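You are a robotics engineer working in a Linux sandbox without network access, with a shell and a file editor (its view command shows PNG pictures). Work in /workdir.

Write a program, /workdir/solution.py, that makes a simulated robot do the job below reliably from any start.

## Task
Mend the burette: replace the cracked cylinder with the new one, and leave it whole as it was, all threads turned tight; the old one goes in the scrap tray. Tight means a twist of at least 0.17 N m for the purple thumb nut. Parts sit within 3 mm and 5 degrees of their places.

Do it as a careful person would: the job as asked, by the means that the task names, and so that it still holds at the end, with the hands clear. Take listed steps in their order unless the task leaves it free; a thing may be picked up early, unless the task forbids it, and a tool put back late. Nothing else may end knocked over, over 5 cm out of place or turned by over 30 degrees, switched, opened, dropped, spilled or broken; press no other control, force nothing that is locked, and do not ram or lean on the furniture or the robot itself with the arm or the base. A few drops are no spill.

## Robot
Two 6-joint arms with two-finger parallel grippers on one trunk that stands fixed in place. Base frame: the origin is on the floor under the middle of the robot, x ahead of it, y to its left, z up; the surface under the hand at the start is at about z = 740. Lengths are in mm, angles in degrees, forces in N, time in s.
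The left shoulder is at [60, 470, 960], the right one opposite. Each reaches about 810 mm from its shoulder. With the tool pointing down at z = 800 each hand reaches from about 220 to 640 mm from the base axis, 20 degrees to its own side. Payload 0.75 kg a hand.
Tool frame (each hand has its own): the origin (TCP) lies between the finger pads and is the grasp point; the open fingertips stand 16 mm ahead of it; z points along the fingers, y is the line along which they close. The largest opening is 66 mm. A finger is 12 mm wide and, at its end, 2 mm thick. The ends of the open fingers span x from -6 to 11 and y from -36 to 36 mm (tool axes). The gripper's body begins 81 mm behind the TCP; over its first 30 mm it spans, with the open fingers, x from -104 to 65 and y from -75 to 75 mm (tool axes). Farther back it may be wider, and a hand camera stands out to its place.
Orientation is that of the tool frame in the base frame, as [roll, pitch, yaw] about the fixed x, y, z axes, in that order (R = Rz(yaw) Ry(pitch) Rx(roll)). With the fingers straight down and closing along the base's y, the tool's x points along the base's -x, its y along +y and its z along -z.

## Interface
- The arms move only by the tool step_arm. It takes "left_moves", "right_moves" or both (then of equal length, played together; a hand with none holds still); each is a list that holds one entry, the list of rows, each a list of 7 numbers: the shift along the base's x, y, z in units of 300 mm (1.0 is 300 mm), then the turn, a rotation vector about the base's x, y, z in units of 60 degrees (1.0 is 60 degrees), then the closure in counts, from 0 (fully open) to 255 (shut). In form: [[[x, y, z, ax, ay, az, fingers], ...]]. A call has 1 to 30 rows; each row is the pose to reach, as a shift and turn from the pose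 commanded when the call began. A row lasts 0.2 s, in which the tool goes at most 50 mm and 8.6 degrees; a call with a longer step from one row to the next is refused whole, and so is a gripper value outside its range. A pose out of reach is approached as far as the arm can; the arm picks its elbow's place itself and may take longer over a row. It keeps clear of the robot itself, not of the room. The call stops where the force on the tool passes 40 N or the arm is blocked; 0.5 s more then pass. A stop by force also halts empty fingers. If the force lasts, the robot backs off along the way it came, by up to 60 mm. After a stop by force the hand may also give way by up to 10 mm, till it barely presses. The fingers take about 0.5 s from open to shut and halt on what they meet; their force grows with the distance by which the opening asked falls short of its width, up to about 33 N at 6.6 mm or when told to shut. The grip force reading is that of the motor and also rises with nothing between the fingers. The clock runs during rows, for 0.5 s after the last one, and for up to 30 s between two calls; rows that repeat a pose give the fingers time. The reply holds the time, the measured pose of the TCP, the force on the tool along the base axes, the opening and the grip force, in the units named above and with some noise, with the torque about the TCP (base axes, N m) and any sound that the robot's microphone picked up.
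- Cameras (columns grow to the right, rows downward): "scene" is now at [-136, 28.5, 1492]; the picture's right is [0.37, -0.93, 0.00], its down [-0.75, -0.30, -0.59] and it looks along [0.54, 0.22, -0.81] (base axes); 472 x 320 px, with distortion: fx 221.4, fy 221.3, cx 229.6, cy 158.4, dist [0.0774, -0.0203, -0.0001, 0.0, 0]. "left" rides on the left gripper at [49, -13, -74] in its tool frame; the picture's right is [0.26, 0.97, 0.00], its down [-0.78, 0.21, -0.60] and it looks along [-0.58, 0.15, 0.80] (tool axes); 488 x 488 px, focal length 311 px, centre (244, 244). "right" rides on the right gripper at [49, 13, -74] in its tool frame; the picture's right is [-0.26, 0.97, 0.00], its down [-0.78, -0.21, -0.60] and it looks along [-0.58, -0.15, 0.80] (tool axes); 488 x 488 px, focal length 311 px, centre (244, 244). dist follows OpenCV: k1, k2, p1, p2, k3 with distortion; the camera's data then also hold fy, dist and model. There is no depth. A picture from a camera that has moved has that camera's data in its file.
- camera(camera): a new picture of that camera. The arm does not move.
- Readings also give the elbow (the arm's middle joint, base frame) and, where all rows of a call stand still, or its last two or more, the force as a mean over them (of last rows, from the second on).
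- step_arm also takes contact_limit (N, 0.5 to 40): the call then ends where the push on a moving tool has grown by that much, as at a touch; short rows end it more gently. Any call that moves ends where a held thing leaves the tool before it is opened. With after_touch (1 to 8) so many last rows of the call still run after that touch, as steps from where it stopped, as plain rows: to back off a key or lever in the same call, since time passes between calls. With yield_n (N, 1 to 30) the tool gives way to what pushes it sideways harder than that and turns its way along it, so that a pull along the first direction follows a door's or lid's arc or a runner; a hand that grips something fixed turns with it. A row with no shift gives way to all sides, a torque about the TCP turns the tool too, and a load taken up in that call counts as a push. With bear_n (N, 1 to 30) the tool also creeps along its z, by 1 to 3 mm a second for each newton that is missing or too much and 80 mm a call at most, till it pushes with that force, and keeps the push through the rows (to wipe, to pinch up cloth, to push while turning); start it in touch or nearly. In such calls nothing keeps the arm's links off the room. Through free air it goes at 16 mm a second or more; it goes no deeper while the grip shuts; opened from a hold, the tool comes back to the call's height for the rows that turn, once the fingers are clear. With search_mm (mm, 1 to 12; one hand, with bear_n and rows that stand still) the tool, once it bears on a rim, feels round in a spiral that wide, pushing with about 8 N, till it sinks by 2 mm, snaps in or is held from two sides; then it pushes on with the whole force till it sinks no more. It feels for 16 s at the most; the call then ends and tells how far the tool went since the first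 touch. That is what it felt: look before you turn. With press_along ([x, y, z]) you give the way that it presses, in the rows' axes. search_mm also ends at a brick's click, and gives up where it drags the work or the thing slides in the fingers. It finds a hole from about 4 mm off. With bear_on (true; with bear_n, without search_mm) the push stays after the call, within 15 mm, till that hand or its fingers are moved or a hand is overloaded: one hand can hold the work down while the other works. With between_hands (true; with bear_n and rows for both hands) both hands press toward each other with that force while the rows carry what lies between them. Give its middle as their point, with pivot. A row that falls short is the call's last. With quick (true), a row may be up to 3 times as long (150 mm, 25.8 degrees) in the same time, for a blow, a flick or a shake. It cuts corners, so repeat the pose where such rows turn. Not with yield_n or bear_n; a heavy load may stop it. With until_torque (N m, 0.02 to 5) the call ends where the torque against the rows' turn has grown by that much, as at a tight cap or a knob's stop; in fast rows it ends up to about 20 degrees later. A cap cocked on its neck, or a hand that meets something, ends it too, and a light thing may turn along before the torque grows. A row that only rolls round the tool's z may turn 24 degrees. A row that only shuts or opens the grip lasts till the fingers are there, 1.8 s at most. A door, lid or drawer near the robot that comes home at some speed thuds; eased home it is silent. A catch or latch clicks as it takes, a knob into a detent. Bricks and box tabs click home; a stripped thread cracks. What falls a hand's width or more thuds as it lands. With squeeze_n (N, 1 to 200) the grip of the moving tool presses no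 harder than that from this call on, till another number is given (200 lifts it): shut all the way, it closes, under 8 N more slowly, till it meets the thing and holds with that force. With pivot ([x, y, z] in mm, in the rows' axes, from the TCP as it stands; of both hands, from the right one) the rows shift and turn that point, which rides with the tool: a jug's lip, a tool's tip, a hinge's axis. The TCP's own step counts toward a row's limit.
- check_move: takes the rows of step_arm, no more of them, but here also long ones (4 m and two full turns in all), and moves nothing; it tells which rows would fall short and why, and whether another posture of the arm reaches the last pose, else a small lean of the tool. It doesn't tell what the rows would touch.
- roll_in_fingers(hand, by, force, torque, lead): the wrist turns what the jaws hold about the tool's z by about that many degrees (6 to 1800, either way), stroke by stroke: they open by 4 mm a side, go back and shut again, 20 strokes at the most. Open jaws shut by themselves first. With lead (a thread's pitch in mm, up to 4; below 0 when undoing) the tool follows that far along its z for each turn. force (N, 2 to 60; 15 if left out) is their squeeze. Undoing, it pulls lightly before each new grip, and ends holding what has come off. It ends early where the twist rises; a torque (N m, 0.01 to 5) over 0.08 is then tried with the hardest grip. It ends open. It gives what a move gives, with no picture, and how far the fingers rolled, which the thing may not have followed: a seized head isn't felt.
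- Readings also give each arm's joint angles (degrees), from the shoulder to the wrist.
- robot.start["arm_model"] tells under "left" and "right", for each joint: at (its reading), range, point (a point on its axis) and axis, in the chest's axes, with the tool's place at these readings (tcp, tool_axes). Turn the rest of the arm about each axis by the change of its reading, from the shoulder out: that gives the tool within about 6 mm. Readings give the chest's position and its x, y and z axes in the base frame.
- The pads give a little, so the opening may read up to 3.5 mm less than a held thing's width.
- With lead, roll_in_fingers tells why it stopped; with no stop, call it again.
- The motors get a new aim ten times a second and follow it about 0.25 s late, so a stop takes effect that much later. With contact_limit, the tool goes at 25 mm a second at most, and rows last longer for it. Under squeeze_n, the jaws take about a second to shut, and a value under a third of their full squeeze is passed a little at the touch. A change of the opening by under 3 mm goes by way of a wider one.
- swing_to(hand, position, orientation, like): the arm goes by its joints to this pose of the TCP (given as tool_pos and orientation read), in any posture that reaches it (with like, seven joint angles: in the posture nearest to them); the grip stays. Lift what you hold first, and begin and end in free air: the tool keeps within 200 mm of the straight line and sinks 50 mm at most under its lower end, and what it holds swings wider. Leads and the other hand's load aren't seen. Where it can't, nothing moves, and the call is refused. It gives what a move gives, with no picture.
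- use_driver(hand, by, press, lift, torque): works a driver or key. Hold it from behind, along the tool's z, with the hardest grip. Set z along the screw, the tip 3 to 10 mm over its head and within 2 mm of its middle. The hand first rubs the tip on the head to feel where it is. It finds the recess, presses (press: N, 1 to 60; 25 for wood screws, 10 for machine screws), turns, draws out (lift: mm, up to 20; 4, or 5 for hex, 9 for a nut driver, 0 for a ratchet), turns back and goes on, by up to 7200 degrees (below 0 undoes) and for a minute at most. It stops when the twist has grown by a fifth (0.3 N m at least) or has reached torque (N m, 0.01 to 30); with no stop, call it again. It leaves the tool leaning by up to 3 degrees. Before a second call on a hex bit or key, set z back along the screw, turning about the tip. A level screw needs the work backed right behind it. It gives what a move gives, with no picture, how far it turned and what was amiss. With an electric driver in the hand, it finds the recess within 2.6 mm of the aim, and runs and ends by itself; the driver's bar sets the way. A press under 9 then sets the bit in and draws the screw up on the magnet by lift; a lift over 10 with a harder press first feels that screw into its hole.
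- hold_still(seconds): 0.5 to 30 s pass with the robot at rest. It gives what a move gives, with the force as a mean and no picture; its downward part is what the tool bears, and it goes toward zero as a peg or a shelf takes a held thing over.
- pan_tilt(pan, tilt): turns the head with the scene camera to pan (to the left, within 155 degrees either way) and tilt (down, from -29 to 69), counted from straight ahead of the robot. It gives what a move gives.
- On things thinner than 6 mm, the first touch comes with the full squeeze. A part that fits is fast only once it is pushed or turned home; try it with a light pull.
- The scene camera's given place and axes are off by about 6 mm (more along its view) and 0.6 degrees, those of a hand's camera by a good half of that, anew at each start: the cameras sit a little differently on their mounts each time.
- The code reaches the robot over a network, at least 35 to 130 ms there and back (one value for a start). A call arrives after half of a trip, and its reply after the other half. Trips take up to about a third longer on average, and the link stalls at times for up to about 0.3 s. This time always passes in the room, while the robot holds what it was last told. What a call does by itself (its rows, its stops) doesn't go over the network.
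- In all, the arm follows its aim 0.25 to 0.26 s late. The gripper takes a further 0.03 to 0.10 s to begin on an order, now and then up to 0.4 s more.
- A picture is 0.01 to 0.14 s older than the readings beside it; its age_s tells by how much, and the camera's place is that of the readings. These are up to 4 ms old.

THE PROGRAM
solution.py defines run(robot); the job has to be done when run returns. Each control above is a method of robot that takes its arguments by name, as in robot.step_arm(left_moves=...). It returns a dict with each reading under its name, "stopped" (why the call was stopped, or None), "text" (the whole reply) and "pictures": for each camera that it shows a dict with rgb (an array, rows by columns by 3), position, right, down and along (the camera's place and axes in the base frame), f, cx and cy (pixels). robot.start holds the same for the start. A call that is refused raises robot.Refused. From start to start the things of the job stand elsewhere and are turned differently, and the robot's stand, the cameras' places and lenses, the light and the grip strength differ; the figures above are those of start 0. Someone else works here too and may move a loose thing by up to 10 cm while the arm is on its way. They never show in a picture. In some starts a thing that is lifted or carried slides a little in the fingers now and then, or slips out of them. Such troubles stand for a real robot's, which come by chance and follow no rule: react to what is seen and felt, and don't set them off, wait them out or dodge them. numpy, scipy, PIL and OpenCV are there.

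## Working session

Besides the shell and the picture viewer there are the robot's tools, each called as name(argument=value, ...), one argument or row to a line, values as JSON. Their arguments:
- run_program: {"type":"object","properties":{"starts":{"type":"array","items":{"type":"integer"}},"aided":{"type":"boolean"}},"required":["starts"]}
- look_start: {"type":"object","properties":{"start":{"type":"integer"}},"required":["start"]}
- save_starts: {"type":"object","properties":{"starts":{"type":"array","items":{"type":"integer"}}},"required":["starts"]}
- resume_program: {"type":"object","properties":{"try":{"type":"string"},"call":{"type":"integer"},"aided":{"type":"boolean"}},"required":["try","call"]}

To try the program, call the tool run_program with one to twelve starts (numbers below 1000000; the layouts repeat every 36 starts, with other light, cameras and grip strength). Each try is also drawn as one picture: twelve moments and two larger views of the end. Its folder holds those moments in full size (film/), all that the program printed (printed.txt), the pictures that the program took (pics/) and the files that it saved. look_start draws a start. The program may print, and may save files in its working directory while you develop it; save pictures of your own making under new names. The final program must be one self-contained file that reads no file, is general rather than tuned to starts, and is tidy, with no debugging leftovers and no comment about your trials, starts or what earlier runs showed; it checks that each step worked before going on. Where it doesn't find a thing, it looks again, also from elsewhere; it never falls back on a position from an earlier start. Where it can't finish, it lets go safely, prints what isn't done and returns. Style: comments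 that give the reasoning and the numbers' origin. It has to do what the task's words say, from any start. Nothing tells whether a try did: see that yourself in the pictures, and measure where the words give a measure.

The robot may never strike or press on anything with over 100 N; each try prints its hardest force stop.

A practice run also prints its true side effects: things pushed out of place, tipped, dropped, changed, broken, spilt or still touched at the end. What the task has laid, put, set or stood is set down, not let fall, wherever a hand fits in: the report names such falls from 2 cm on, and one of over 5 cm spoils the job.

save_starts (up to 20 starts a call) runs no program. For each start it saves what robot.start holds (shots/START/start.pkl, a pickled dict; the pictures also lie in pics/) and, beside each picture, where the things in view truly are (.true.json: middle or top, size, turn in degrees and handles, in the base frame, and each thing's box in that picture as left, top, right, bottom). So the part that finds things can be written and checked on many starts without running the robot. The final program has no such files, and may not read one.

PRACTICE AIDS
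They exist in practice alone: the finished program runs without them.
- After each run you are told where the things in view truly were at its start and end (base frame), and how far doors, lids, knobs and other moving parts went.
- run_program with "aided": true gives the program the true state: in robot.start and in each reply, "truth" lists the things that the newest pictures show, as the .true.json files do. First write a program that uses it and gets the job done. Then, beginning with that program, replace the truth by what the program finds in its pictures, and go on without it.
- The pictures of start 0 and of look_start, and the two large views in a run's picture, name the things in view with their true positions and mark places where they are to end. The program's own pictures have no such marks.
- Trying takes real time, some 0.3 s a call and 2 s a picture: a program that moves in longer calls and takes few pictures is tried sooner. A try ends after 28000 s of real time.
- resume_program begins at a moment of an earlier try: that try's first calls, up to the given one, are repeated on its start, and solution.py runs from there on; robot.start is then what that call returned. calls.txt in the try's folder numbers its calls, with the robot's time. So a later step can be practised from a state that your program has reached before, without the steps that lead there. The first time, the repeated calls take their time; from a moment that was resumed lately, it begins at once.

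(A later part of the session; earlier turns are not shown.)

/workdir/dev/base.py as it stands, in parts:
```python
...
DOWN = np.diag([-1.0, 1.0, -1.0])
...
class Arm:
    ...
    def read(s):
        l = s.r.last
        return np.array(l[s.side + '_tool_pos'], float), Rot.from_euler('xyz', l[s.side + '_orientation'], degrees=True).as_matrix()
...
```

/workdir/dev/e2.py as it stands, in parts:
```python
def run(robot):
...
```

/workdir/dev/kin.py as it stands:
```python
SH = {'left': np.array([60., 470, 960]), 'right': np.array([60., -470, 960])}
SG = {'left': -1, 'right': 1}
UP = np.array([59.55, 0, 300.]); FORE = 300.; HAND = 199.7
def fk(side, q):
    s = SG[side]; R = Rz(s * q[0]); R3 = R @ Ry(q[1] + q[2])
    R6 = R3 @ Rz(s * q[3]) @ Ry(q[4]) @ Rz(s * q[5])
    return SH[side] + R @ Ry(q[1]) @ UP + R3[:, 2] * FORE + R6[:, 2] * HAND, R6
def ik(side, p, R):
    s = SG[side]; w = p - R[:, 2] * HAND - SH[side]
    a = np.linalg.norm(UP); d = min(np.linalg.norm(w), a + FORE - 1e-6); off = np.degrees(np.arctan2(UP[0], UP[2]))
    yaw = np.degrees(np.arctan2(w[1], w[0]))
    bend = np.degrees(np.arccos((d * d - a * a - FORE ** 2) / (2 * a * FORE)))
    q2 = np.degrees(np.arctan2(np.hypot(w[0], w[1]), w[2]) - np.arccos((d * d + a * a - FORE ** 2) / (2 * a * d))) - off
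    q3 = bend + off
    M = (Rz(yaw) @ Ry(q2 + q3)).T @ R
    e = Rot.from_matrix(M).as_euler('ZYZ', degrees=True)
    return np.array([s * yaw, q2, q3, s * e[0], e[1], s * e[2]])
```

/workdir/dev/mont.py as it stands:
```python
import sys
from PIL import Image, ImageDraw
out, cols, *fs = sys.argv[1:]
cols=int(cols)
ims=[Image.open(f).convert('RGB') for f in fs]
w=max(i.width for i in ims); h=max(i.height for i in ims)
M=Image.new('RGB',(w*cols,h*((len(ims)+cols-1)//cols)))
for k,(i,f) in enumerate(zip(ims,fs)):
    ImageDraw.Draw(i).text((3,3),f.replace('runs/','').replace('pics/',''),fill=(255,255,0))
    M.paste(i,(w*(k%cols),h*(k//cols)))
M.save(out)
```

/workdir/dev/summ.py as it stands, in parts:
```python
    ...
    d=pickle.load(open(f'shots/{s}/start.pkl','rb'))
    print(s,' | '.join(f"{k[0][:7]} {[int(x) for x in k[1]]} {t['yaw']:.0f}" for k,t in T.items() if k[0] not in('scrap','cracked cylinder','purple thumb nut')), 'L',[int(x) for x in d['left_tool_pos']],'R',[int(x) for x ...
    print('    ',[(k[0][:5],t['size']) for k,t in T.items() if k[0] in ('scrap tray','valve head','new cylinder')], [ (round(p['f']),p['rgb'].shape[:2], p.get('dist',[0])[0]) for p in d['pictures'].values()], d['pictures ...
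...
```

run_program(
  starts=[0,36],
  aided=true,
)

```text
start 0: the program ran to its end; ended at 167 s after 180 calls; force stops 0; side effects: none; picture: runs/005_start0/film.png
truly, at the start (base frame, mm): new cylinder middle [361.0, 49.0, 770.0], turned -40.0 degrees; valve head middle [450.0, 170.0, 841.0], turned -90.0 degrees; purple thumb nut middle [450.0, 214.0, 850.0], turned -90.0 degrees; purple thumb nut middle [450.0, 126.0, 850.0], turned -90.0 degrees; cracked cylinder middle [450.0, 170.0, 798.0], turned -90.0 degrees; scrap top [570.0, 68.0, 744.0], turned 89.0 degrees; scrap tray middle [570.0, 68.0, 754.0], turned 89.0 degrees
truly, at the end (base frame, mm): new cylinder middle [361.0, 49.0, 770.0], turned -40.0 degrees; valve head middle [450.0, 170.0, 841.0], turned -90.0 degrees; purple thumb nut middle [450.0, 214.0, 850.0], turned -90.0 degrees; purple thumb nut middle [450.0, 126.0, 850.0], turned -90.0 degrees; cracked cylinder middle [450.0, 170.0, 798.0], turned -90.0 degrees; scrap top [570.0, 68.0, 744.0], turned 89.0 degrees; scrap tray middle [570.0, 68.0, 754.0], turned 89.0 degrees; burette leaflet middle [767.0, 116.0, 873.0], turned -98.0 degrees
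.4] None
165 left t 149.1 cmd [450. 126. 950.] err [-2.2  1.8 -5.9] [0.3 0.5 0.2] F [-0.1, -0.6, 0.5] T [0.17, 0.02, 0.0] gap 66.0 0.1 J [41.4, 34.9, 0.0, 60.5, 0.1, 85.2, 41.9] None
166 left t 150.0 cmd [450. 126. 950.] err [-1.4  1.5 -6. ] [0.2 0.3 0.4] F [8.1, -6.3, 3.0] T [0.12, 0.26, 0.03] gap 66.0 0.0 J [41.4, 34.9, 0.0, 60.5, 0.0, 84.9, 41.7] None
167 left t 150.8 cmd [450. 126. 950.] err [-1.9  2.1 -5.3] [0.4 0.5 0.5] F [-11.9, 9.2, -4.6] T [-0.14, -0.22, 0.01] gap 66.0 0.2 J [41.4, 34.9, 0.0, 60.3, 0.0, 85.4, 41.4] None
168 left t 151.6 cmd [450. 126. 950.] err [-1.2  1.5 -5.6] [0.2 0.2 0.3] F [8.6, -7.2, 2.9] T [0.14, 0.27, 0.06] gap 66.0 0.0 J [41.4, 34.9, 0.0, 60.4, 0.0, 85.0, 40.8] None
169 left t 152.4 cmd [450. 126. 950.] err [-1.6  2.  -5.8] [0.31 0.29 0.4 ] F [-3.7, 2.5, -1.1] T [-0.15, -0.18, 0.02] gap 66.0 0.0 J [41.4, 34.9, 0.0, 60.4, 0.0, 85.1, 40.5] None
170 left t 153.3 cmd [450. 126. 950.] err [-1.8  1.6 -5.8] [0.21 0.39 0.4 ] F [-0.5, 0.2, 0.4] T [0.16, 0.06, 0.03] gap 66.0 0.1 J [41.4, 34.9, 0.0, 60.4, 0.1, 85.2, 40.1] None
171 left t 154.1 cmd [450. 126. 950.] err [-2.   1.4 -5.8] [0.21 0.39 0.3 ] F [7.5, -6.9, 3.7] T [0.21, 0.14, -0.01] gap 66.0 0.0 J [41.4, 34.9, 0.0, 60.5, 0.2, 85.1, 39.6] None
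172 left t 154.9 cmd [450. 126. 950.] err [-1.5  2.1 -5.9] [0.41 0.28 0.2 ] F [3.4, -2.8, 1.3] T [0.1, 0.01, 0.02] gap 66.0 0.1 J [41.4, 34.9, 0.0, 60.5, 0.0, 85.1, 39.2] None
173 left t 155.8 cmd [450. 126. 950.] err [-1.7  1.6 -6. ] [ 0.22  0.39 -0.4 ] F [-0.4, 0.0, 0.2] T [0.13, 0.03, 0.0] gap 66.0 0.0 J [41.4, 34.9, 0.0, 60.5, 0.1, 85.1, 38.9] None
174 left t 156.6 cmd [450. 126. 950.] err [-1.8  1.6 -6. ] [ 0.21  0.39 -0.4 ] F [-0.3, -0.2, 0.3] T [-0.03, -0.03, -0.03] gap 66.0 0.0 J [41.4, 34.9, 0.0, 60.5, 0.2, 85.1, 39.3] None
175 left t 157.5 cmd [450. 126. 950.] err [-1.4  2.  -6. ] [ 0.31  0.29 -0.1 ] F [4.7, -2.6, 2.5] T [0.2, 0.1, -0.07] gap 66.0 0.0 J [41.4, 34.9, 0.0, 60.5, 0.0, 85.1, 40.0] None
176 left t 158.3 cmd [450. 126. 950.] err [-1.7  1.8 -6.1] [ 0.21  0.4  -0.2 ] F [4.0, -3.9, 2.2] T [0.2, 0.14, -0.04] gap 66.0 0.0 J [41.4, 34.9, 0.0, 60.5, 0.1, 85.1, 40.3] None
177 left t 159.2 cmd [450. 126. 950.] err [-1.9  1.6 -6.1] [ 0.2  0.4 -0.4] F [0.7, -1.0, -0.1] T [0.18, 0.05, -0.03] gap 66.0 0.1 J [41.4, 34.9, 0.0, 60.5, 0.2, 85.1, 40.5] None
178 left t 160.1 cmd [450. 126. 950.] err [-1.1  2.7 -6.1] [0.4 0.2 0.2] F [-2.4, 1.5, -1.7] T [-0.18, -0.14, -0.04] gap 66.0 0.0 J [41.3, 34.9, 0.0, 60.5, -0.1, 85.1, 41.5] None

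start 36: the program ran to its end; ended at 165 s after 180 calls; force stops 0; side effects: none; picture: runs/005_start36/film.png
truly, at the start (base frame, mm): new cylinder middle [361.0, 49.0, 770.0], turned -40.0 degrees; valve head middle [450.0, 170.0, 841.0], turned -90.0 degrees; purple thumb nut middle [450.0, 214.0, 850.0], turned -90.0 degrees; purple thumb nut middle [450.0, 126.0, 850.0], turned -90.0 degrees; cracked cylinder middle [450.0, 170.0, 798.0], turned -90.0 degrees; scrap top [570.0, 68.0, 744.0], turned 89.0 degrees; scrap tray middle [570.0, 68.0, 754.0], turned 89.0 degrees
truly, at the end (base frame, mm): new cylinder middle [361.0, 49.0, 770.0], turned -40.0 degrees; valve head middle [450.0, 170.0, 841.0], turned -90.0 degrees; purple thumb nut middle [450.0, 214.0, 850.0], turned -90.0 degrees; purple thumb nut middle [450.0, 126.0, 850.0], turned -90.0 degrees; cracked cylinder middle [450.0, 170.0, 798.0], turned -90.0 degrees; scrap top [570.0, 68.0, 744.0], turned 89.0 degrees; scrap tray middle [570.0, 68.0, 754.0], turned 89.0 degrees; burette leaflet middle [767.0, 116.0, 873.0], turned -98.0 degrees
t t 146.5 cmd [450. 126. 950.] err [-1.8  1.2 -9.4] [0.49 0.51 0.4 ] F [3.5, -4.1, 0.0] T [0.12, 0.14, 0.03] gap 66.0 0.1 J [41.5, 35.3, 0.0, 60.4, 0.0, 85.0, 42.3] None
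166 left t 147.3 cmd [450. 126. 950.] err [-1.8  1.2 -9.4] [0.5 0.5 0.2] F [6.2, -5.4, 1.7] T [0.17, 0.15, 0.02] gap 66.0 0.1 J [41.5, 35.3, 0.0, 60.5, 0.0, 85.0, 41.6] None
167 left t 148.2 cmd [450. 126. 950.] err [-1.8  1.2 -9.4] [0.5 0.5 0.1] F [-1.0, 0.6, -1.3] T [0.1, -0.01, -0.01] gap 66.0 0.1 J [41.5, 35.3, 0.0, 60.5, 0.0, 85.0, 41.1] None
168 left t 149.0 cmd [450. 126. 950.] err [-1.7  1.2 -9.3] [0.51 0.49 0.4 ] F [-1.7, 0.9, -0.8] T [0.05, 0.01, 0.01] gap 66.0 0.0 J [41.5, 35.3, 0.0, 60.4, 0.0, 85.0, 41.0] None
169 left t 149.8 cmd [450. 126. 950.] err [-1.7  1.3 -9.3] [ 0.51  0.49 -0.  ] F [6.1, -5.4, 0.6] T [0.18, 0.15, 0.01] gap 66.0 0.1 J [41.5, 35.3, 0.0, 60.5, 0.0, 84.9, 40.3] None
170 left t 150.6 cmd [450. 126. 950.] err [-1.7  1.3 -9.3] [ 0.51  0.49 -0.  ] F [5.2, -5.3, 2.2] T [0.18, 0.15, 0.03] gap 66.0 0.1 J [41.4, 35.3, 0.0, 60.5, 0.0, 84.9, 39.8] None
171 left t 151.4 cmd [450. 126. 950.] err [-1.6  1.4 -9.3] [0.52 0.48 0.3 ] F [-1.2, 1.3, -0.9] T [0.07, 0.03, 0.01] gap 66.0 0.2 J [41.4, 35.3, 0.0, 60.5, 0.0, 84.9, 39.7] None
172 left t 152.2 cmd [450. 126. 950.] err [-1.6  1.3 -9.2] [0.42 0.48 0.4 ] F [-1.6, 0.6, -1.3] T [0.08, -0.01, 0.02] gap 66.0 0.0 J [41.4, 35.3, 0.0, 60.4, 0.0, 84.9, 39.4] None
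173 left t 153.0 cmd [450. 126. 950.] err [-1.5  1.3 -9.1] [ 0.41  0.39 -0.  ] F [-2.3, 0.8, -1.3] T [0.05, 0.03, 0.02] gap 66.0 0.1 J [41.4, 35.3, 0.0, 60.4, 0.0, 84.9, 39.4] None
174 left t 153.8 cmd [450. 126. 950.] err [-1.5  1.4 -9.1] [ 0.41  0.39 -0.  ] F [2.9, -2.3, 0.2] T [0.17, 0.09, -0.04] gap 66.0 0.0 J [41.4, 35.3, 0.0, 60.4, 0.0, 84.9, 39.8] None
175 left t 154.8 cmd [450. 126. 950.] err [-1.9  2.2 -8.6] [0.71 0.59 0.1 ] F [-4.8, 4.9, -2.1] T [-0.03, -0.01, -0.02] gap 66.0 0.1 J [41.4, 35.3, 0.0, 60.4, -0.1, 85.2, 40.3] None
176 left t 155.7 cmd [450. 126. 950.] err [-1.9  2.2 -8.5] [0.71 0.49 0.1 ] F [-4.3, 3.9, -2.6] T [0.0, -0.03, -0.01] gap 66.0 0.1 J [41.4, 35.3, 0.0, 60.4, -0.1, 85.2, 40.6] None
177 left t 156.4 cmd [450. 126. 950.] err [-1.8  2.1 -8.4] [ 0.7   0.49 -0.1 ] F [-4.6, 3.5, -1.5] T [0.01, -0.01, -0.05] gap 66.0 0.0 J [41.4, 35.3, 0.0, 60.4, -0.1, 85.2, 40.9] None
178 left t 157.2 cmd [450. 126. 950.] err [-1.8  2.  -8.2] [0.6 0.5 0.1] F [-0.9, 1.4, -0.7] T [0.18, 0.16, -0.01] gap 66.0 0.0 J [41.4, 35.3, 0.0, 60.4, -0.1, 85.2, 41.5] None
```

```bash
cd /workdir; cat > dev/an1.py <<'E'
exec(open('dev/base.py').read()); exec(open('dev/kin.py').read())
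import matplotlib; matplotlib.use('Agg'); import matplotlib.pyplot as plt
fig,ax=plt.subplots(6,2,figsize=(16,12))
for c,s in enumerate((0,36)):
    log=pickle.load(open(f'runs/005_start{s}/log.pkl','rb'))
    q0=ik('left',np.array([450,126,950.]),DOWN)
    C=[];Q=[];E=[]
    it=iter(log[35:])
    for j, amp in ((0, 1.2), (1, 1.2), (2, 2.4), (3, 2.4), (4, 2.4), (5, 2.4)):
        for k in [*range(1, 7), *range(5, -7, -1), *range(-5, 1)]:
            q=q0.copy(); q[j]+=amp*k/6; o=next(it)[2]
            C.append(q-q0); a=ik('left',np.array(o['left_tool_pos']),Rot.from_euler('xyz',o['left_orientation'],degrees=True).as_matrix()); Q.append(a-q0)
            E.append(a-np.delete(o['left_joint angles'],2))
    print(np.mean(E,0),np.std(E,0))
    C=np.array(C);Q=np.array(Q)
    for j in range(6): ax[j,c].plot(C[:,j],'.-'); ax[j,c].plot(Q[:,j],'.-'); ax[j,c].grid()
    print(log[-2][2]['text'][:400]); print(log[-1][2]['left_tool_pos'])
plt.tight_layout(); plt.savefig('dev/m.png',dpi=80)
E
python3 dev/an1.py
```

```text
Traceback (most recent call last):
  File "/workdir/dev/an1.py", line 2, in <module>
    import matplotlib; matplotlib.use('Agg'); import matplotlib.pyplot as plt
    ^^^^^^^^^^^^^^^^^
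ModuleNotFoundError: No module named 'matplotlib'
```

View /workdir/dev/m.png

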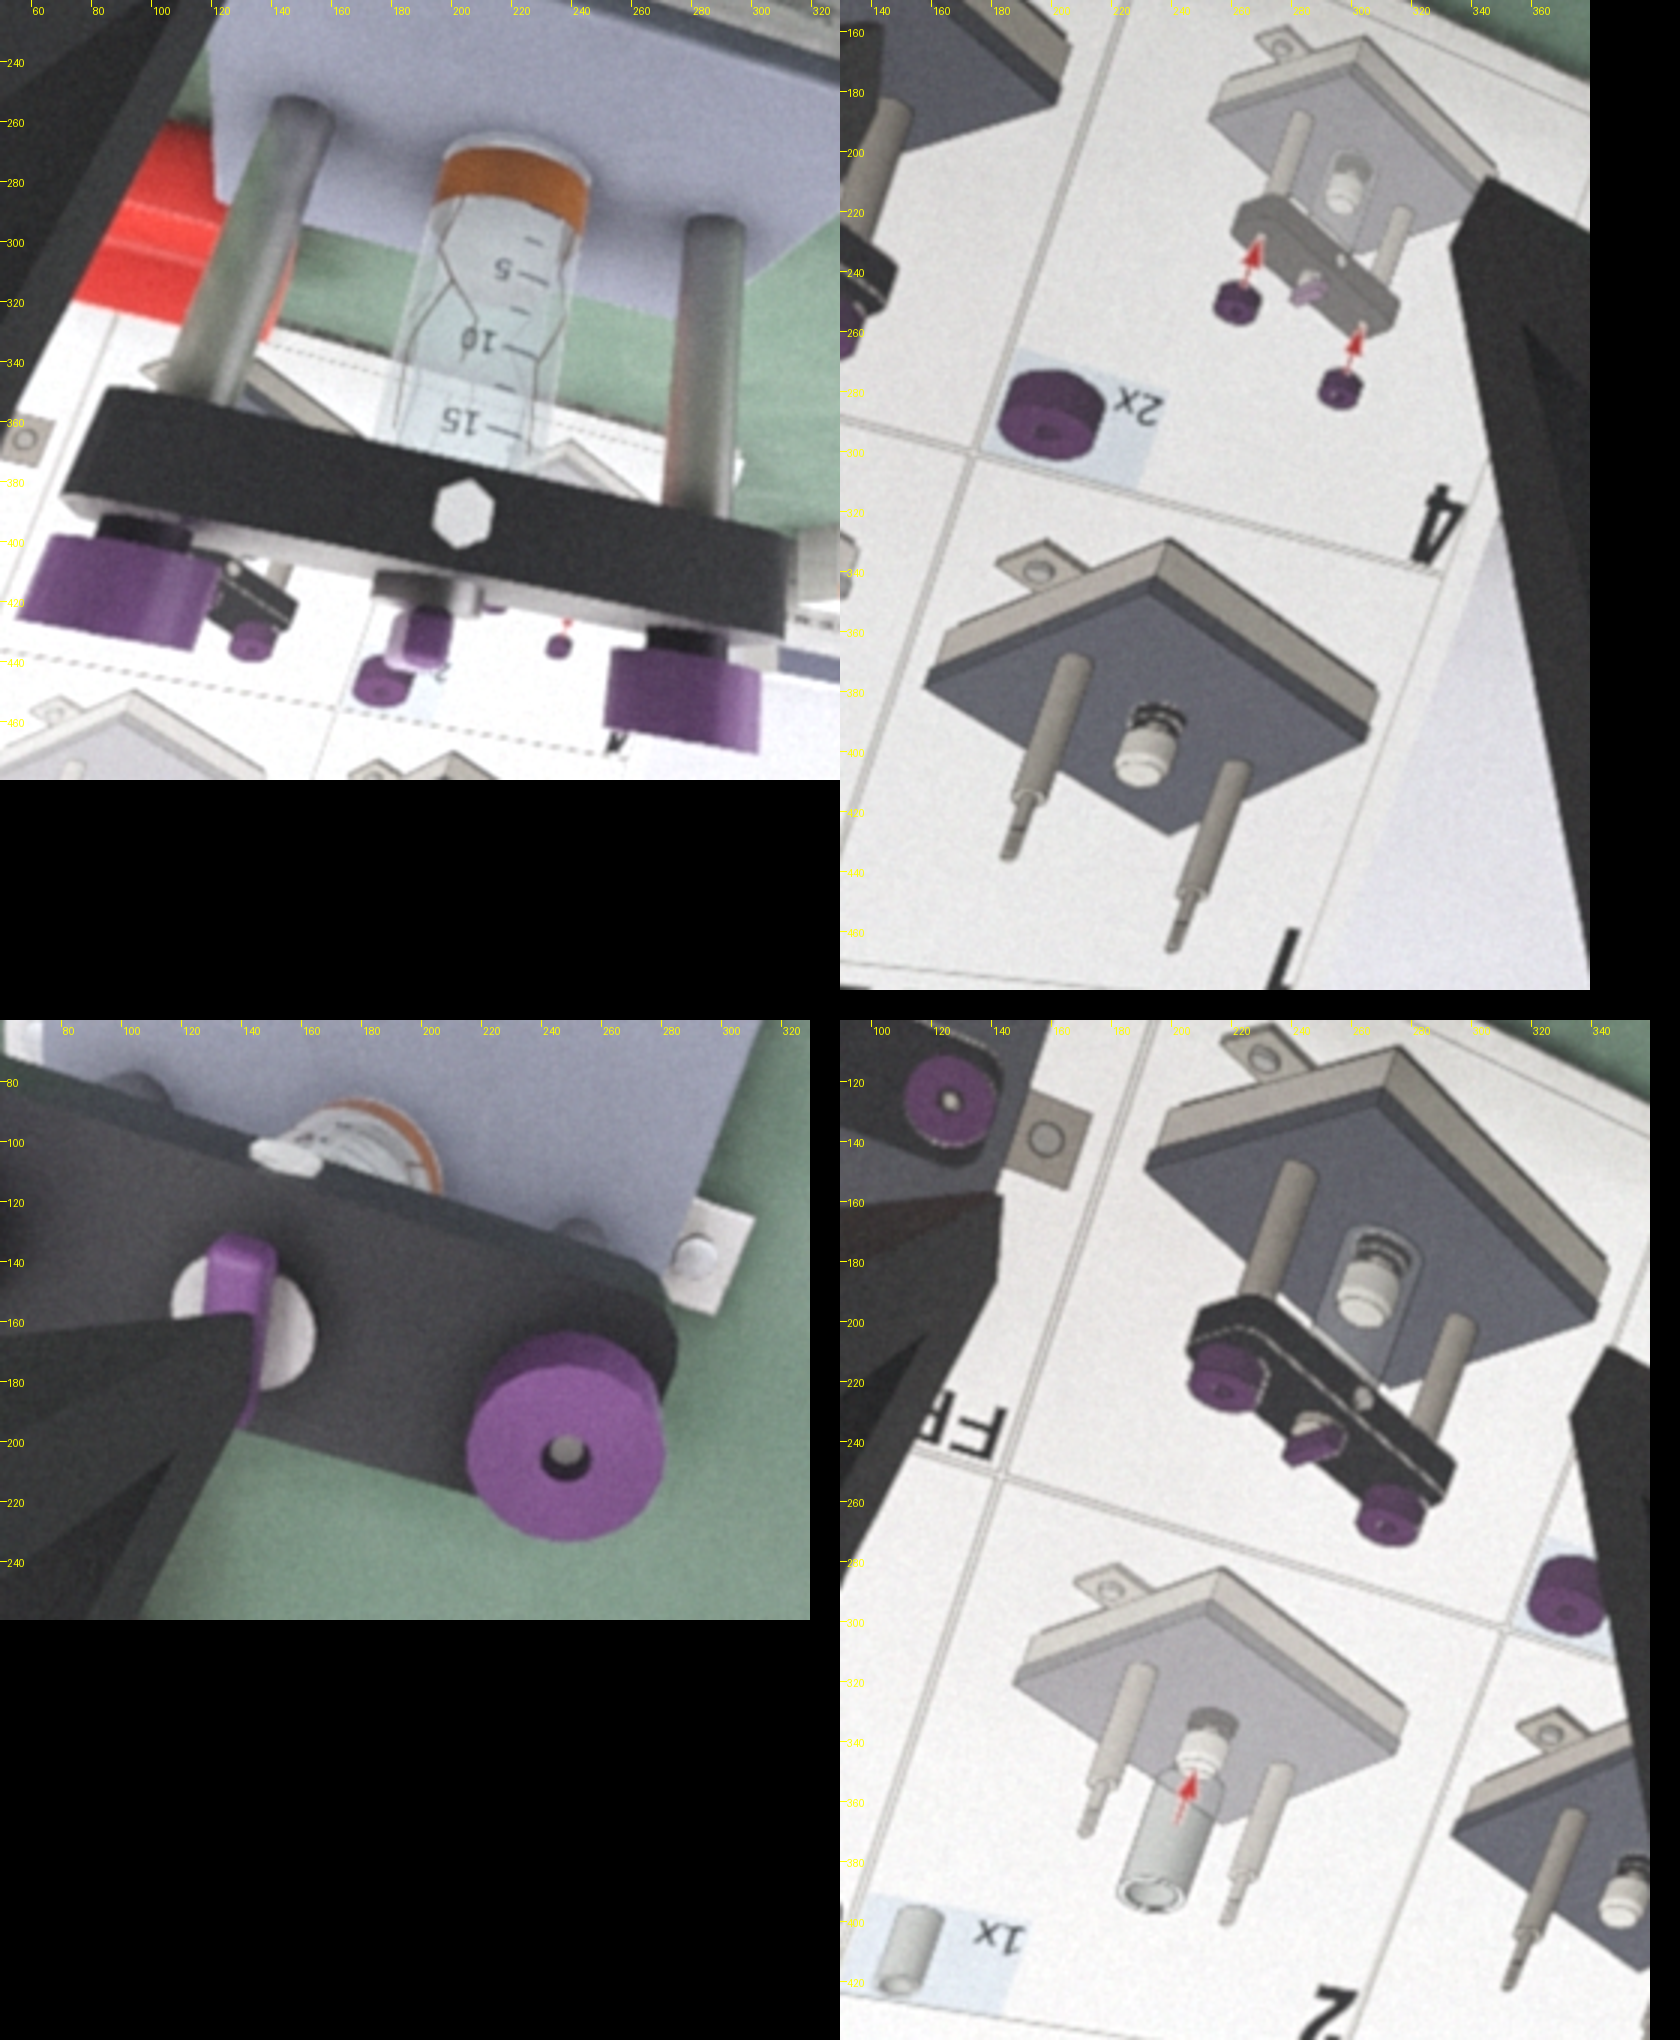

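```bash
cd /workdir; rm dev/m.png; cat > dev/plot.py <<'E'
import numpy as np, cv2
COL=[(200,80,0),(0,100,255),(0,160,0),(0,0,200),(160,0,160),(100,100,0)]
def plot(series,w=600,h=130,x=None):
    im=np.full((h,w,3),255,np.uint8); lo=min(np.nanmin(s) for s in series); hi=max(np.nanmax(s) for s in series)+1e-9
    Y=lambda v:int(h-5-(v-lo)/(hi-lo)*(h-10))
    if lo<0<hi: cv2.line(im,(0,Y(0)),(w,Y(0)),(200,200,200))
    for s,c in zip(series,COL):
        xs=np.linspace(0,1,len(s)) if x is None else (np.array(x)-min(x))/(max(x)-min(x))
        p=np.array([(int(35+a*(w-40)),Y(v)) for a,v in zip(xs,s)])
        cv2.polylines(im,[p],False,c,1,cv2.LINE_AA)
        for q in p: cv2.circle(im,tuple(map(int,q)),1,c,-1)
    cv2.putText(im,f'{hi:.2f}',(0,10),0,.35,(0,0,0)); cv2.putText(im,f'{lo:.2f}',(0,h-3),0,.35,(0,0,0)); im[-1]=0; im[:,-1]=0
    return im
E
python3 - <<'E'
s=open('/workdir/dev/an1.py').read()
s=s.replace("import matplotlib; matplotlib.use('Agg'); import matplotlib.pyplot as plt\nfig,ax=plt.subplots(6,2,figsize=(16,12))","from plot import plot; cols=[]")
s=s.replace("for j in range(6): ax[j,c].plot(C[:,j],'.-'); ax[j,c].plot(Q[:,j],'.-'); ax[j,c].grid()","cols.append(np.vstack([plot([C[:,j],Q[:,j]]) for j in range(6)]))")
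s=s.replace("plt.tight_layout(); plt.savefig('dev/m.png',dpi=80)","cv2.imwrite('dev/m.png',np.hstack(cols))")
open('/workdir/dev/an1.py','w').write(s)
E
python3 dev/an1.py
```

```text
[-0.   -0.01  0.03 -0.03 -0.05  0.06] [0.03 0.04 0.07 0.05 0.06 0.04]
time: 163.7
left_tool_pos: [448.5, 128.4, 943.7]
left_orientation: [179.7, -0.3, -179.8]
left_wrist_force: [2.5, -1.7, 1.2]
left_mean force: [3.53, -3.18, 1.45]
left_ft_torque: [0.21, 0.1, 0.0]
left_finger_gap: 66.0
left_grasp_force: 0.2
left_joint angles: [41.3, 34.9, 0.0, 60.6, 0.0, 85.0, 41.6]
left_elbow: [225.0, 324.1, 1172.0]
right_tool_pos: [298.1, -303.4, 1048.1]
right_orientation: [-180.0,
[448.4, 128.4, 943.5]
[-0.01 -0.02  0.04 -0.04 -0.05  0.05] [0.03 0.05 0.06 0.04 0.06 0.05]
time: 160.9
left_tool_pos: [448.7, 127.5, 942.0]
left_orientation: [179.4, -0.4, -179.9]
left_wrist_force: [-4.0, 3.7, -2.0]
left_mean force: [-1.44, 1.68, -0.59]
left_ft_torque: [0.04, 0.03, -0.05]
left_finger_gap: 66.0
left_grasp_force: 0.0
left_joint angles: [41.4, 35.3, 0.0, 60.3, -0.1, 85.2, 41.5]
left_elbow: [226.1, 323.0, 1170.8]
right_tool_pos: [300.0, -302.1, 1047.8]
right_orientation: [1
[448.8, 127.2, 942.3]
```

View /workdir/dev/m.png

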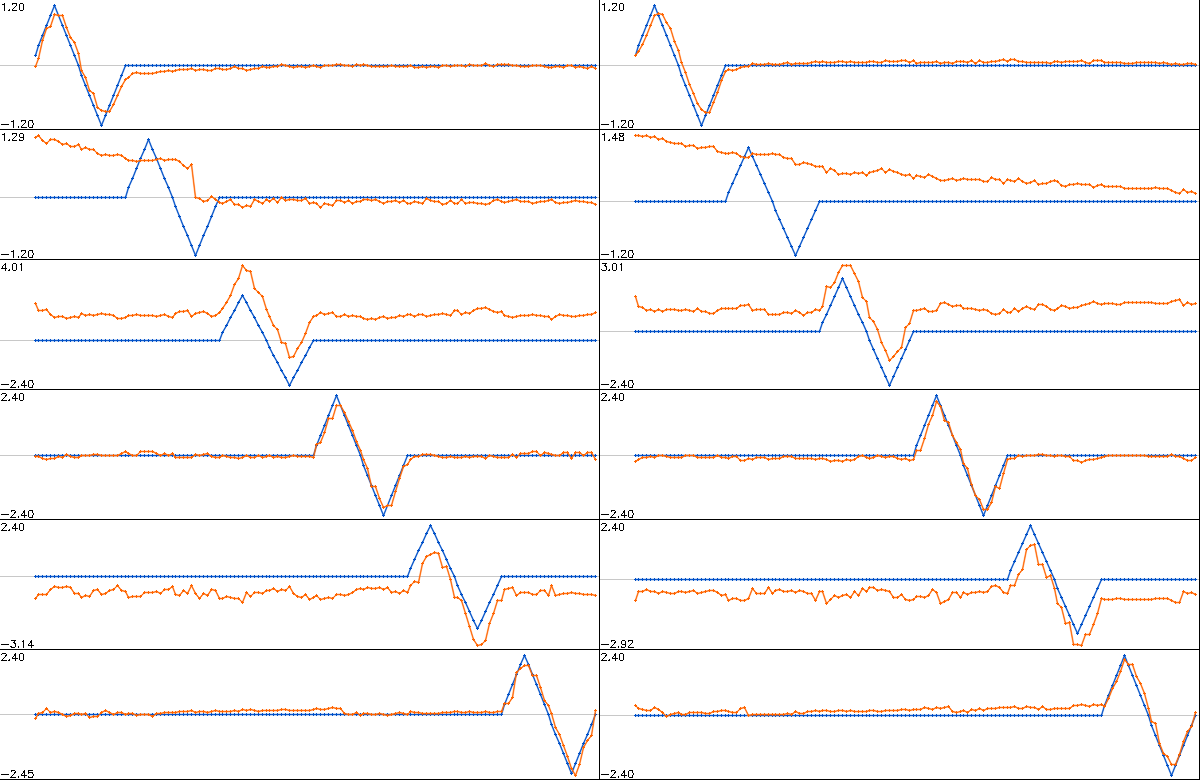

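```bash
cd /workdir; ls runs/005_start36/pics/*left.png | tr '\n' ' '; python3 dev/mont.py dev/m.png 3 $(ls runs/005_start36/pics/*left.png | sed -n '3p;5p;7p;13p;15p;17p')
```

```text
runs/005_start36/pics/000_left.png runs/005_start36/pics/003_left.png runs/005_start36/pics/006_left.png runs/005_start36/pics/008_left.png runs/005_start36/pics/010_left.png runs/005_start36/pics/013_left.png runs/005_start36/pics/015_left.png runs/005_start36/pics/018_left.png runs/005_start36/pics/020_left.png runs/005_start36/pics/022_left.png runs/005_start36/pics/025_left.png runs/005_start36/pics/027_left.png runs/005_start36/pics/029_left.png runs/005_start36/pics/032_left.png runs/005_start36/pics/034_left.png runs/005_start36/pics/036_left.png runs/005_start36/pics/039_left.png 
```

View /workdir/dev/m.png

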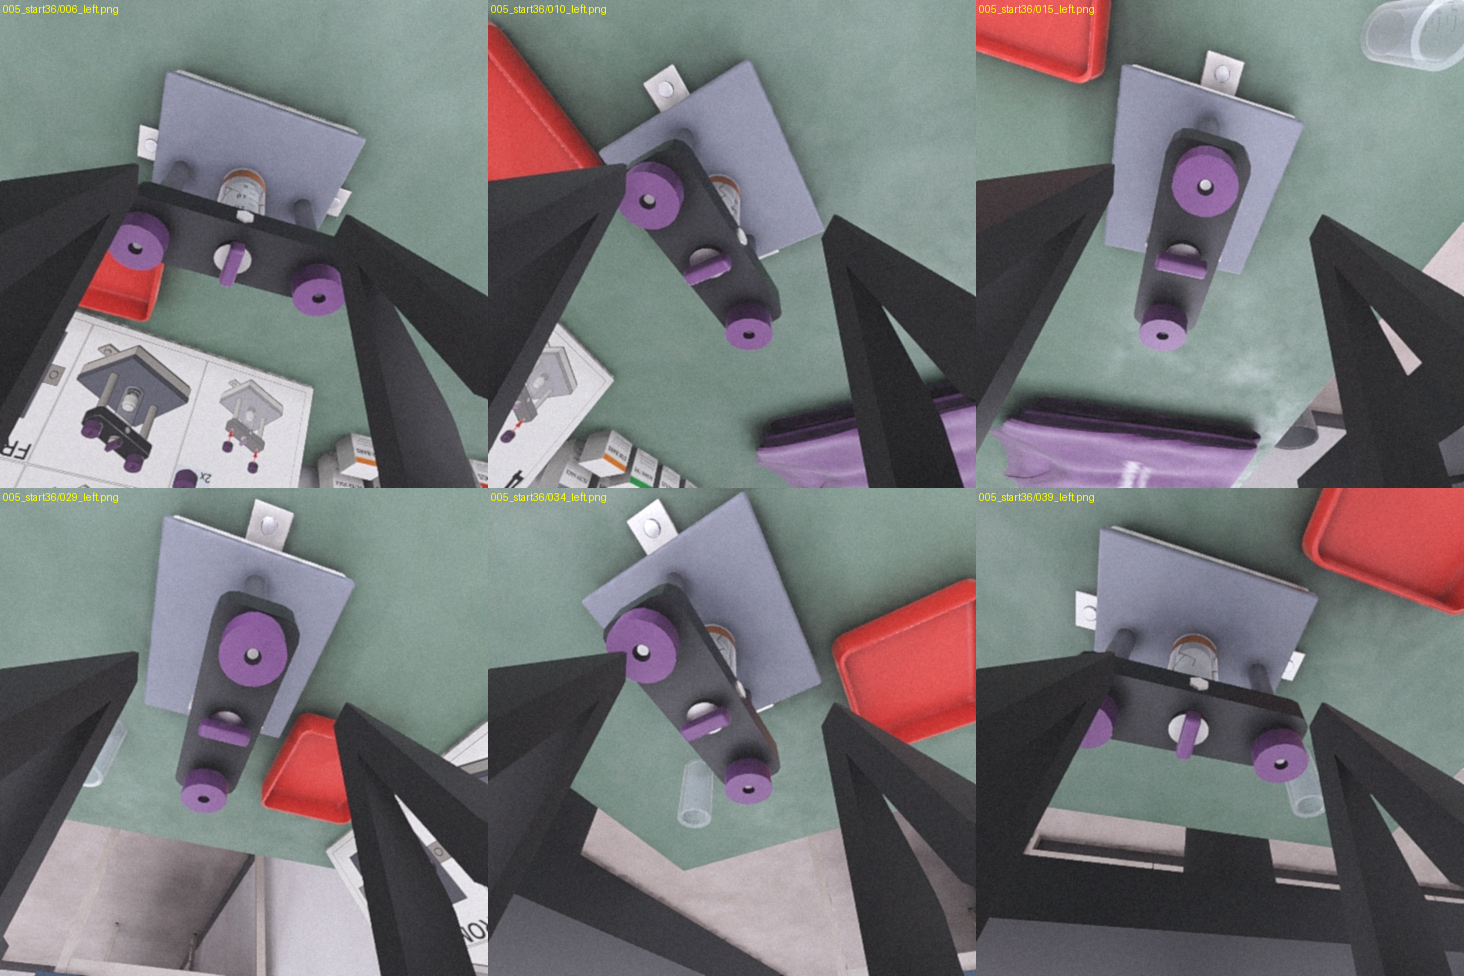

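```bash
cd /workdir; cat > dev/trk0.py <<'E'
exec(open('/workdir/dev/base.py').read()); exec(open('/workdir/dev/kin.py').read())
from scipy.optimize import least_squares
def pose(p=(0,0,0),R=None):
    T=np.eye(4); T[:3,3]=p
    if R is not None: T[:3,:3]=R
    return T
def app(T,P): return P@T[:3,:3].T+T[:3,3]
inv=np.linalg.inv
def twist(d): return pose(d[:3],Rot.from_rotvec(d[3:],degrees=True).as_matrix())
def untwist(T): return np.r_[T[:3,3],Rot.from_matrix(T[:3,:3]).as_rotvec(degrees=True)]
def campose(c):
    U,_,V=np.linalg.svd(np.array([c['right'],c['down'],c['along']]).T); return pose(c['position'],U@V)
def toolpose(o,side): return pose(o[side+'_tool_pos'],Rot.from_euler('xyz',o[side+'_orientation'],degrees=True).as_matrix())
class Solid:
    def __init__(s,name,lo,hi,smooth=False):
        s.name=name; lo=np.array(lo,float); hi=np.array(hi,float); n=len(lo); k=np.arange(n); k1=(k+1)%n
        mid=(lo.mean(0)+hi.mean(0))/2
        N=np.vstack([np.cross(lo[k1]-lo+hi[k1]-hi,hi-lo+hi[k1]-lo[k1]),np.cross(lo[n//3]-lo[0],lo[2*n//3]-lo[0]),np.cross(hi[n//3]-hi[0],hi[2*n//3]-hi[0])])
        on=np.vstack([lo,lo[0],hi[0]]); N/=np.linalg.norm(N,axis=1)[:,None]; N*=np.sign(((on-mid)*N).sum(1))[:,None]
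        s.N=N; s.D=(N*on).sum(1)
        s.A=np.vstack([lo,hi,lo]); s.B=np.vstack([lo[k1],hi[k1],hi])
        s.F=np.vstack([np.c_[k,np.full(n,n)],np.c_[k,np.full(n,n+1)],np.c_[k,(k-1)%n]])
        s.sharp=np.r_[np.ones(2*n,bool),np.full(n,not smooth)]; s.n=n
    def hit(s,o,d):
        den=d@s.N.T; num=s.D-s.N@o
        with np.errstate(divide='ignore',invalid='ignore'): t=num/den
        tin=np.where(den<0,t,-np.inf); f=tin.argmax(1); t0=tin.max(1); t1=np.where(den>=0,t,np.inf).min(1)
        return np.where((t0<t1)&(t0>0),t0,np.inf),f
def prism(name,xy,z0,z1):
    xy=np.array(xy,float); return Solid(name,np.c_[xy,np.full(len(xy),z0)],np.c_[xy,np.full(len(xy),z1)])
def box(name,x0,x1,y0,y1,z0,z1): return prism(name,[(x0,y0),(x1,y0),(x1,y1),(x0,y1)],z0,z1)
def rod(name,x,y,r,z0,z1,r1=None,n=32):
    a=np.arange(n)*2*np.pi/n; c=np.c_[np.cos(a),np.sin(a)]; r1=r if r1 is None else r1
    return Solid(name,np.c_[c*r+[x,y],np.full(n,z0)],np.c_[c*r1+[x,y],np.full(n,z1)],True)
def proj(T,P,c):
    q=app(inv(T),P); return q[:,:2]/np.maximum(q[:,2:],1e-3)*c['f']+[c['cx']-.5,c['cy']-.5]
def cast(S,o,d):
    H=[s.hit(o,d) for s in S]; t=np.array([h[0] for h in H]); k=t.argmin(0); i=np.arange(len(d))
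    top=np.array([h[1]==s.n+1 for h,s in zip(H,S)])[k,i]
    return t[k,i],np.where(np.isfinite(t[k,i]),2*k+top,-1)
def rays(T,uv,c): return np.c_[(uv-[c['cx']-.5,c['cy']-.5])/c['f'],np.ones(len(uv))]@T[:3,:3].T
def samples(S,T,c,step=4):
    o=T[:3,3]; out=[]
    for i,s in enumerate(S):
        fr=(s.N@o-s.D>0)[s.F]; use=np.flatnonzero((fr.sum(1)==1)|((fr.sum(1)==2)&s.sharp))
        L=np.minimum(np.linalg.norm(proj(T,s.A[use],c)-proj(T,s.B[use],c),axis=1),900); cs=np.r_[0,np.cumsum(L)]
        at=np.arange(step/2,cs[-1],step); e=np.searchsorted(cs,at)-1
        out.append(np.c_[np.full(len(e),i),use[e],(at-cs[e])/L[e]])
    I=np.vstack(out); P,D=points(S,I)
    uv=proj(T,P,c); t=proj(T,P+D*1e-2,c)-uv; t/=np.linalg.norm(t,axis=1)[:,None]+1e-12; n=np.c_[-t[:,1],t[:,0]]
    ok=(uv>6).all(1)&(uv<481).all(1)
    I,P,uv,n=I[ok],P[ok],uv[ok],n[ok]
    ok=cast(S,o,P-o)[0]>0.997
    lab=np.array([cast(S,o,rays(T,uv+n*k,c))[1] for k in(-3.5,-.7,.7,3.5)]).T
    ok&=(lab[:,0]==lab[:,1])&(lab[:,2]==lab[:,3])&(lab[:,1]!=lab[:,2])
    return I[ok],P[ok],uv[ok],n[ok],lab[ok][:,1:3]
def points(S,I):
    P=np.zeros((len(I),3)); D=P.copy()
    for i,s in enumerate(S):
        m=I[:,0]==i; e=I[m,1].astype(int); D[m]=s.B[e]-s.A[e]; P[m]=s.A[e]+D[m]*I[m,2:]
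    return P,D
def feat(rgb):
    x=cv2.GaussianBlur(rgb.astype(np.float32),(0,0),.8)
    return np.dstack([x.mean(2),(x[...,0]-x[...,1])*1.3,(x[...,2]-x[...,1])*1.3])
def profile(F,uv,n,ss):
    t=np.c_[n[:,1],-n[:,0]]; o=0
    for k in(-1.5,0,1.5):
        g=(uv[:,None]+n[:,None]*ss[None,:,None]+t[:,None]*k).astype(np.float32)
        o=o+cv2.remap(F,g[...,0],g[...,1],cv2.INTER_LINEAR,borderMode=cv2.BORDER_REPLICATE)
    return o/3
def fmask(side):
    m=np.zeros((488,488),np.uint8)
    for p in([(0,160),(160,140),(160,205),(10,488),(0,488)],[(345,192),(488,265),(488,488),(370,488),(318,232)]): cv2.fillPoly(m,[np.array(p)],1)
    return m if side=='left' else m[:,::-1]
def match(S,T,c,F,rng,M):
    I,P,uv,n,lab=samples(S,T,c)
    ok=M[uv[:,1].astype(int),uv[:,0].astype(int)]==0
    ss=np.arange(-rng-1,rng+1.01,.5); pr=profile(F,uv,n,ss)
    g=np.linalg.norm(pr[:,4:]-pr[:,:-4],axis=2); ss=ss[2:-2]
    pk=np.zeros_like(g,bool); pk[:,1:-1]=(g[:,1:-1]>=g[:,2:])&(g[:,1:-1]>g[:,:-2])
    sc=np.minimum(g,25)*pk*np.exp(-.5*(ss/rng)**2); k=np.clip(sc.argmax(1),1,len(ss)-2); i=np.arange(len(k))
    off=ss[k]+.25*(g[i,k-1]-g[i,k+1])/(g[i,k-1]-2*g[i,k]+g[i,k+1]-1e-9); ok&=(g[i,k]>9)&pk[i,k]
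    return I[ok],P[ok],(uv+n*off[:,None])[ok],n[ok],lab[ok]
def track(S,T,c,M,sched=(14,10,7,5,3,2)):
    F=feat(c['rgb'])
    for rng in sched:
        I,P,uv,n,lab=match(S,T,c,F,rng,M)
        f=lambda d:np.r_[((proj(T@twist(d),P,c)-uv)*n).sum(1),d*.05]
        s=least_squares(f,np.zeros(6),loss='cauchy',f_scale=rng/5); T=T@twist(s.x)
    return T,(I,uv,n,lab),np.median(abs(s.fun))
def draw(S,T,c,sc=2,m=None):
    im=cv2.resize(c['rgb'][...,::-1],None,fx=sc,fy=sc,interpolation=cv2.INTER_CUBIC)
    for u in samples(S,T,c,2)[2]: cv2.circle(im,tuple(int(x) for x in np.round(((u+.5)*sc-.5))),0,(0,255,255),-1)
    return im
G=dict(xn=-56,xf=42,w=60,pz=768,pz0=762,tx=-6,tw=11,ty=82,tz=743,hw=16,hl=56,chx=6,chy=5,hz=843,nr=12.5,nz0=847,nz=858,pr=6,kr=9,kz=848,lw=3,ll=12,lz=855,hr=3)
def model(g):
    g=type('g',(),g)
    S=[box('plate',g.xn,g.xf,-g.w,g.w,g.pz0,g.pz),box('body',g.xn+1,g.xf-1,-g.w+1,g.w-1,743,g.pz0)]
    a,b,cx,cy=g.hw,g.hl,g.chx,g.chy
    S+=[prism('head',[(a,b-cy),(a-cx,b),(cx-a,b),(-a,b-cy),(-a,cy-b),(cx-a,-b),(a-cx,-b),(a,cy-b)],828,g.hz)]
    S+=[rod('knob',0,0,g.kr,g.hz,g.kz),box('lever',-g.ll,g.ll,-g.lw,g.lw,g.kz,g.lz),rod('cyl',0,0,15,768,828),box('plug',-18,18,-4,4,831,840)]
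    for s in(-1,1):
        S+=[box('tab',g.tx-g.tw,g.tx+g.tw,s*50,s*g.ty,740,g.tz),rod('post',0,44*s,g.pr,768,828),rod('nut',0,44*s,g.nr,g.nz0,g.nz),rod('hole',0,44*s,g.hr,g.nz-1,g.nz+.01,n=16)]
    return S
def views(run,side):
    log=pickle.load(open(f'/workdir/runs/{run}/log.pkl','rb')); V=[]; last={}
    for n,k,o in log:
        last.update(o)
        if side in o['pictures']: V.append((o['pictures'][side],dict(last)))
    return V
E
cat > dev/an2.py <<'E'
exec(open('/workdir/dev/trk0.py').read())
S=model(G); W=pose([-450,-170,0]); M=fmask('left'); out=[]
def coarse(S,T,c):
    x=cv2.GaussianBlur(c['rgb'].astype(np.float32),(0,0),1.5); best=None
    pur=((x[...,2]-x[...,1])/x.mean(2)>.3)*(x.mean(2)>60)*1.; pl=((x[...,2]-x[...,1])/x.mean(2)>.06)*(x.mean(2)>90)*(1-pur)
    u=np.mgrid[0:488:4,0:488:4].reshape(2,-1).T*1.
    lab=cast(S,T[:3,3],rays(T,u,c))[1]; nm=np.array([s.name for s in S]+['bg'])[lab//2]
    sc=0
    for m,im,w in((nm=='nut',pur,3),(nm=='plate',pl,1)):
        t=m.reshape(122,122).T.astype(np.float32); sc=sc+w*cv2.matchTemplate(np.pad(im[::4,::4].astype(np.float32),14),t,cv2.TM_CCORR)
    k=np.unravel_index(sc.argmax(),sc.shape); d=(np.array(k)-14)*4/c['f']
    return T@twist(np.r_[0,0,0,np.degrees(d[0]),-np.degrees(d[1]),0]*.85)
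for run in('004_start0','005_start0','005_start36'):
    V=views(run,'left')
    if run[2]=='4': V=V[:7]
    for c,o in V:
        T0=W@campose(c); T=coarse(S,coarse(S,T0,c),c); T,m,e=track(S,T,c,M,(14,14,10,10,7,5,3,2))
        print(run,len(m[0]),round(e,2),untwist(inv(T0)@T)); out.append([run,c,o,T])
pickle.dump(out,open('dev/v1.pkl','wb'))
E
time python3 dev/an2.py
```

```text
004_start0 141 0.26 [-3.25 24.61 26.55  6.54 -2.13 -2.63]
004_start0 198 0.3 [-1.44 11.35 12.35  5.17 -1.21 -3.03]
004_start0 294 0.29 [-3.46  7.75 10.    4.71 -0.55 -3.34]
004_start0 240 0.2 [-1.37 -0.12 -4.12  0.69 -1.09 -3.72]
004_start0 317 0.28 [-4.26 13.49  0.2   5.01 -0.49 -3.13]
004_start0 483 0.38 [-5.25 10.41 -7.23  5.43  2.11 -3.27]
004_start0 482 0.47 [ 0.05  6.57 -6.91  5.25  2.75 -2.22]
005_start0 141 0.26 [-3.25 24.61 26.55  6.54 -2.13 -2.63]
005_start0 210 0.34 [-5.27  9.88 12.47  4.66 -0.55 -3.  ]
005_start0 223 0.29 [-4.17  8.42  7.68  4.37 -0.38 -3.25]
005_start0 251 0.33 [-10.32  10.09  11.78   6.31   2.4   -0.7 ]
005_start0 298 0.12 [-1.38  1.43 -5.89  3.09  0.49 -2.54]
005_start0 180 0.15 [-1.04  2.74 -4.99  3.17  2.26 -0.08]
005_start0 277 0.21 [-1.4   2.61 -4.96  3.12  2.58 -0.62]
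005_start0 205 0.36 [-3.9  10.18 12.23  4.82 -0.86 -2.91]
005_start0 218 0.32 [-4.1   8.97  7.71  4.57 -0.37 -3.22]
005_start0 258 0.31 [ 0.13 -7.42 -0.41 -3.41 -1.9  -3.81]
005_start0 247 0.45 [-0.42 -5.8   0.31 -3.34 -1.75 -3.4 ]
005_start0 202 0.19 [-2.24 -2.36 -1.42 -3.39  0.39 -1.84]
005_start0 305 0.45 [-5.74 -2.62 -1.29 -3.58  2.4  -2.78]
005_start0 226 0.2 [-2.52 -2.62 -0.99 -3.17  2.36 -0.2 ]
005_start0 241 0.22 [-3.07 -2.01 -0.82 -3.01  2.76 -0.65]
005_start0 211 0.2 [  1.85 -18.96  -3.16  -6.29   2.39   0.16]
005_start0 220 0.22 [ -2.48 -12.72   1.66  -5.98   3.7   -0.07]
005_start36 82 0.4 [-25.81  20.28   3.4    4.94   1.1   -1.31]
005_start36 213 0.36 [-1.7   6.27 14.96  4.85 -1.3  -2.85]
005_start36 231 0.41 [-0.2   6.01  7.83  4.86 -1.27 -3.29]
005_start36 261 0.33 [-6.46  8.26 15.01  6.66  1.76 -0.4 ]
005_start36 303 0.16 [ 2.84 -0.96 -3.2   3.17 -0.24 -2.34]
005_start36 183 0.13 [ 2.83  1.74 -1.18  3.31  1.55  0.07]
005_start36 274 0.19 [ 2.13  1.32 -1.58  3.28  1.9  -0.42]
005_start36 203 0.36 [-0.75  6.43 13.79  4.89 -1.55 -2.76]
005_start36 230 0.31 [-0.86  4.96  8.7   4.55 -1.   -3.11]
005_start36 269 0.19 [ 2.33 -0.22  7.64 -0.09 -2.75 -3.73]
005_start36 251 0.49 [ 1.57 -9.66  2.   -3.29 -2.44 -3.09]
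005_start36 203 0.14 [-2.28 -6.14  0.86 -3.41 -0.22 -1.63]
005_start36 271 0.15 [-2.01 -6.52  1.8  -3.56  0.02 -2.11]
005_start36 213 0.16 [-2.89 -4.57  1.77 -3.1   1.75  0.09]
005_start36 224 0.14 [-3.34 -4.3   1.97 -2.96  2.12 -0.36]
005_start36 209 0.2 [  2.31 -19.06   1.05  -6.07   1.77   0.4 ]
005_start36 228 0.37 [-4.24  7.73 13.04  2.78  3.8   1.36]
real	0m16.749s
user	0m23.985s
sys	0m2.551s
```

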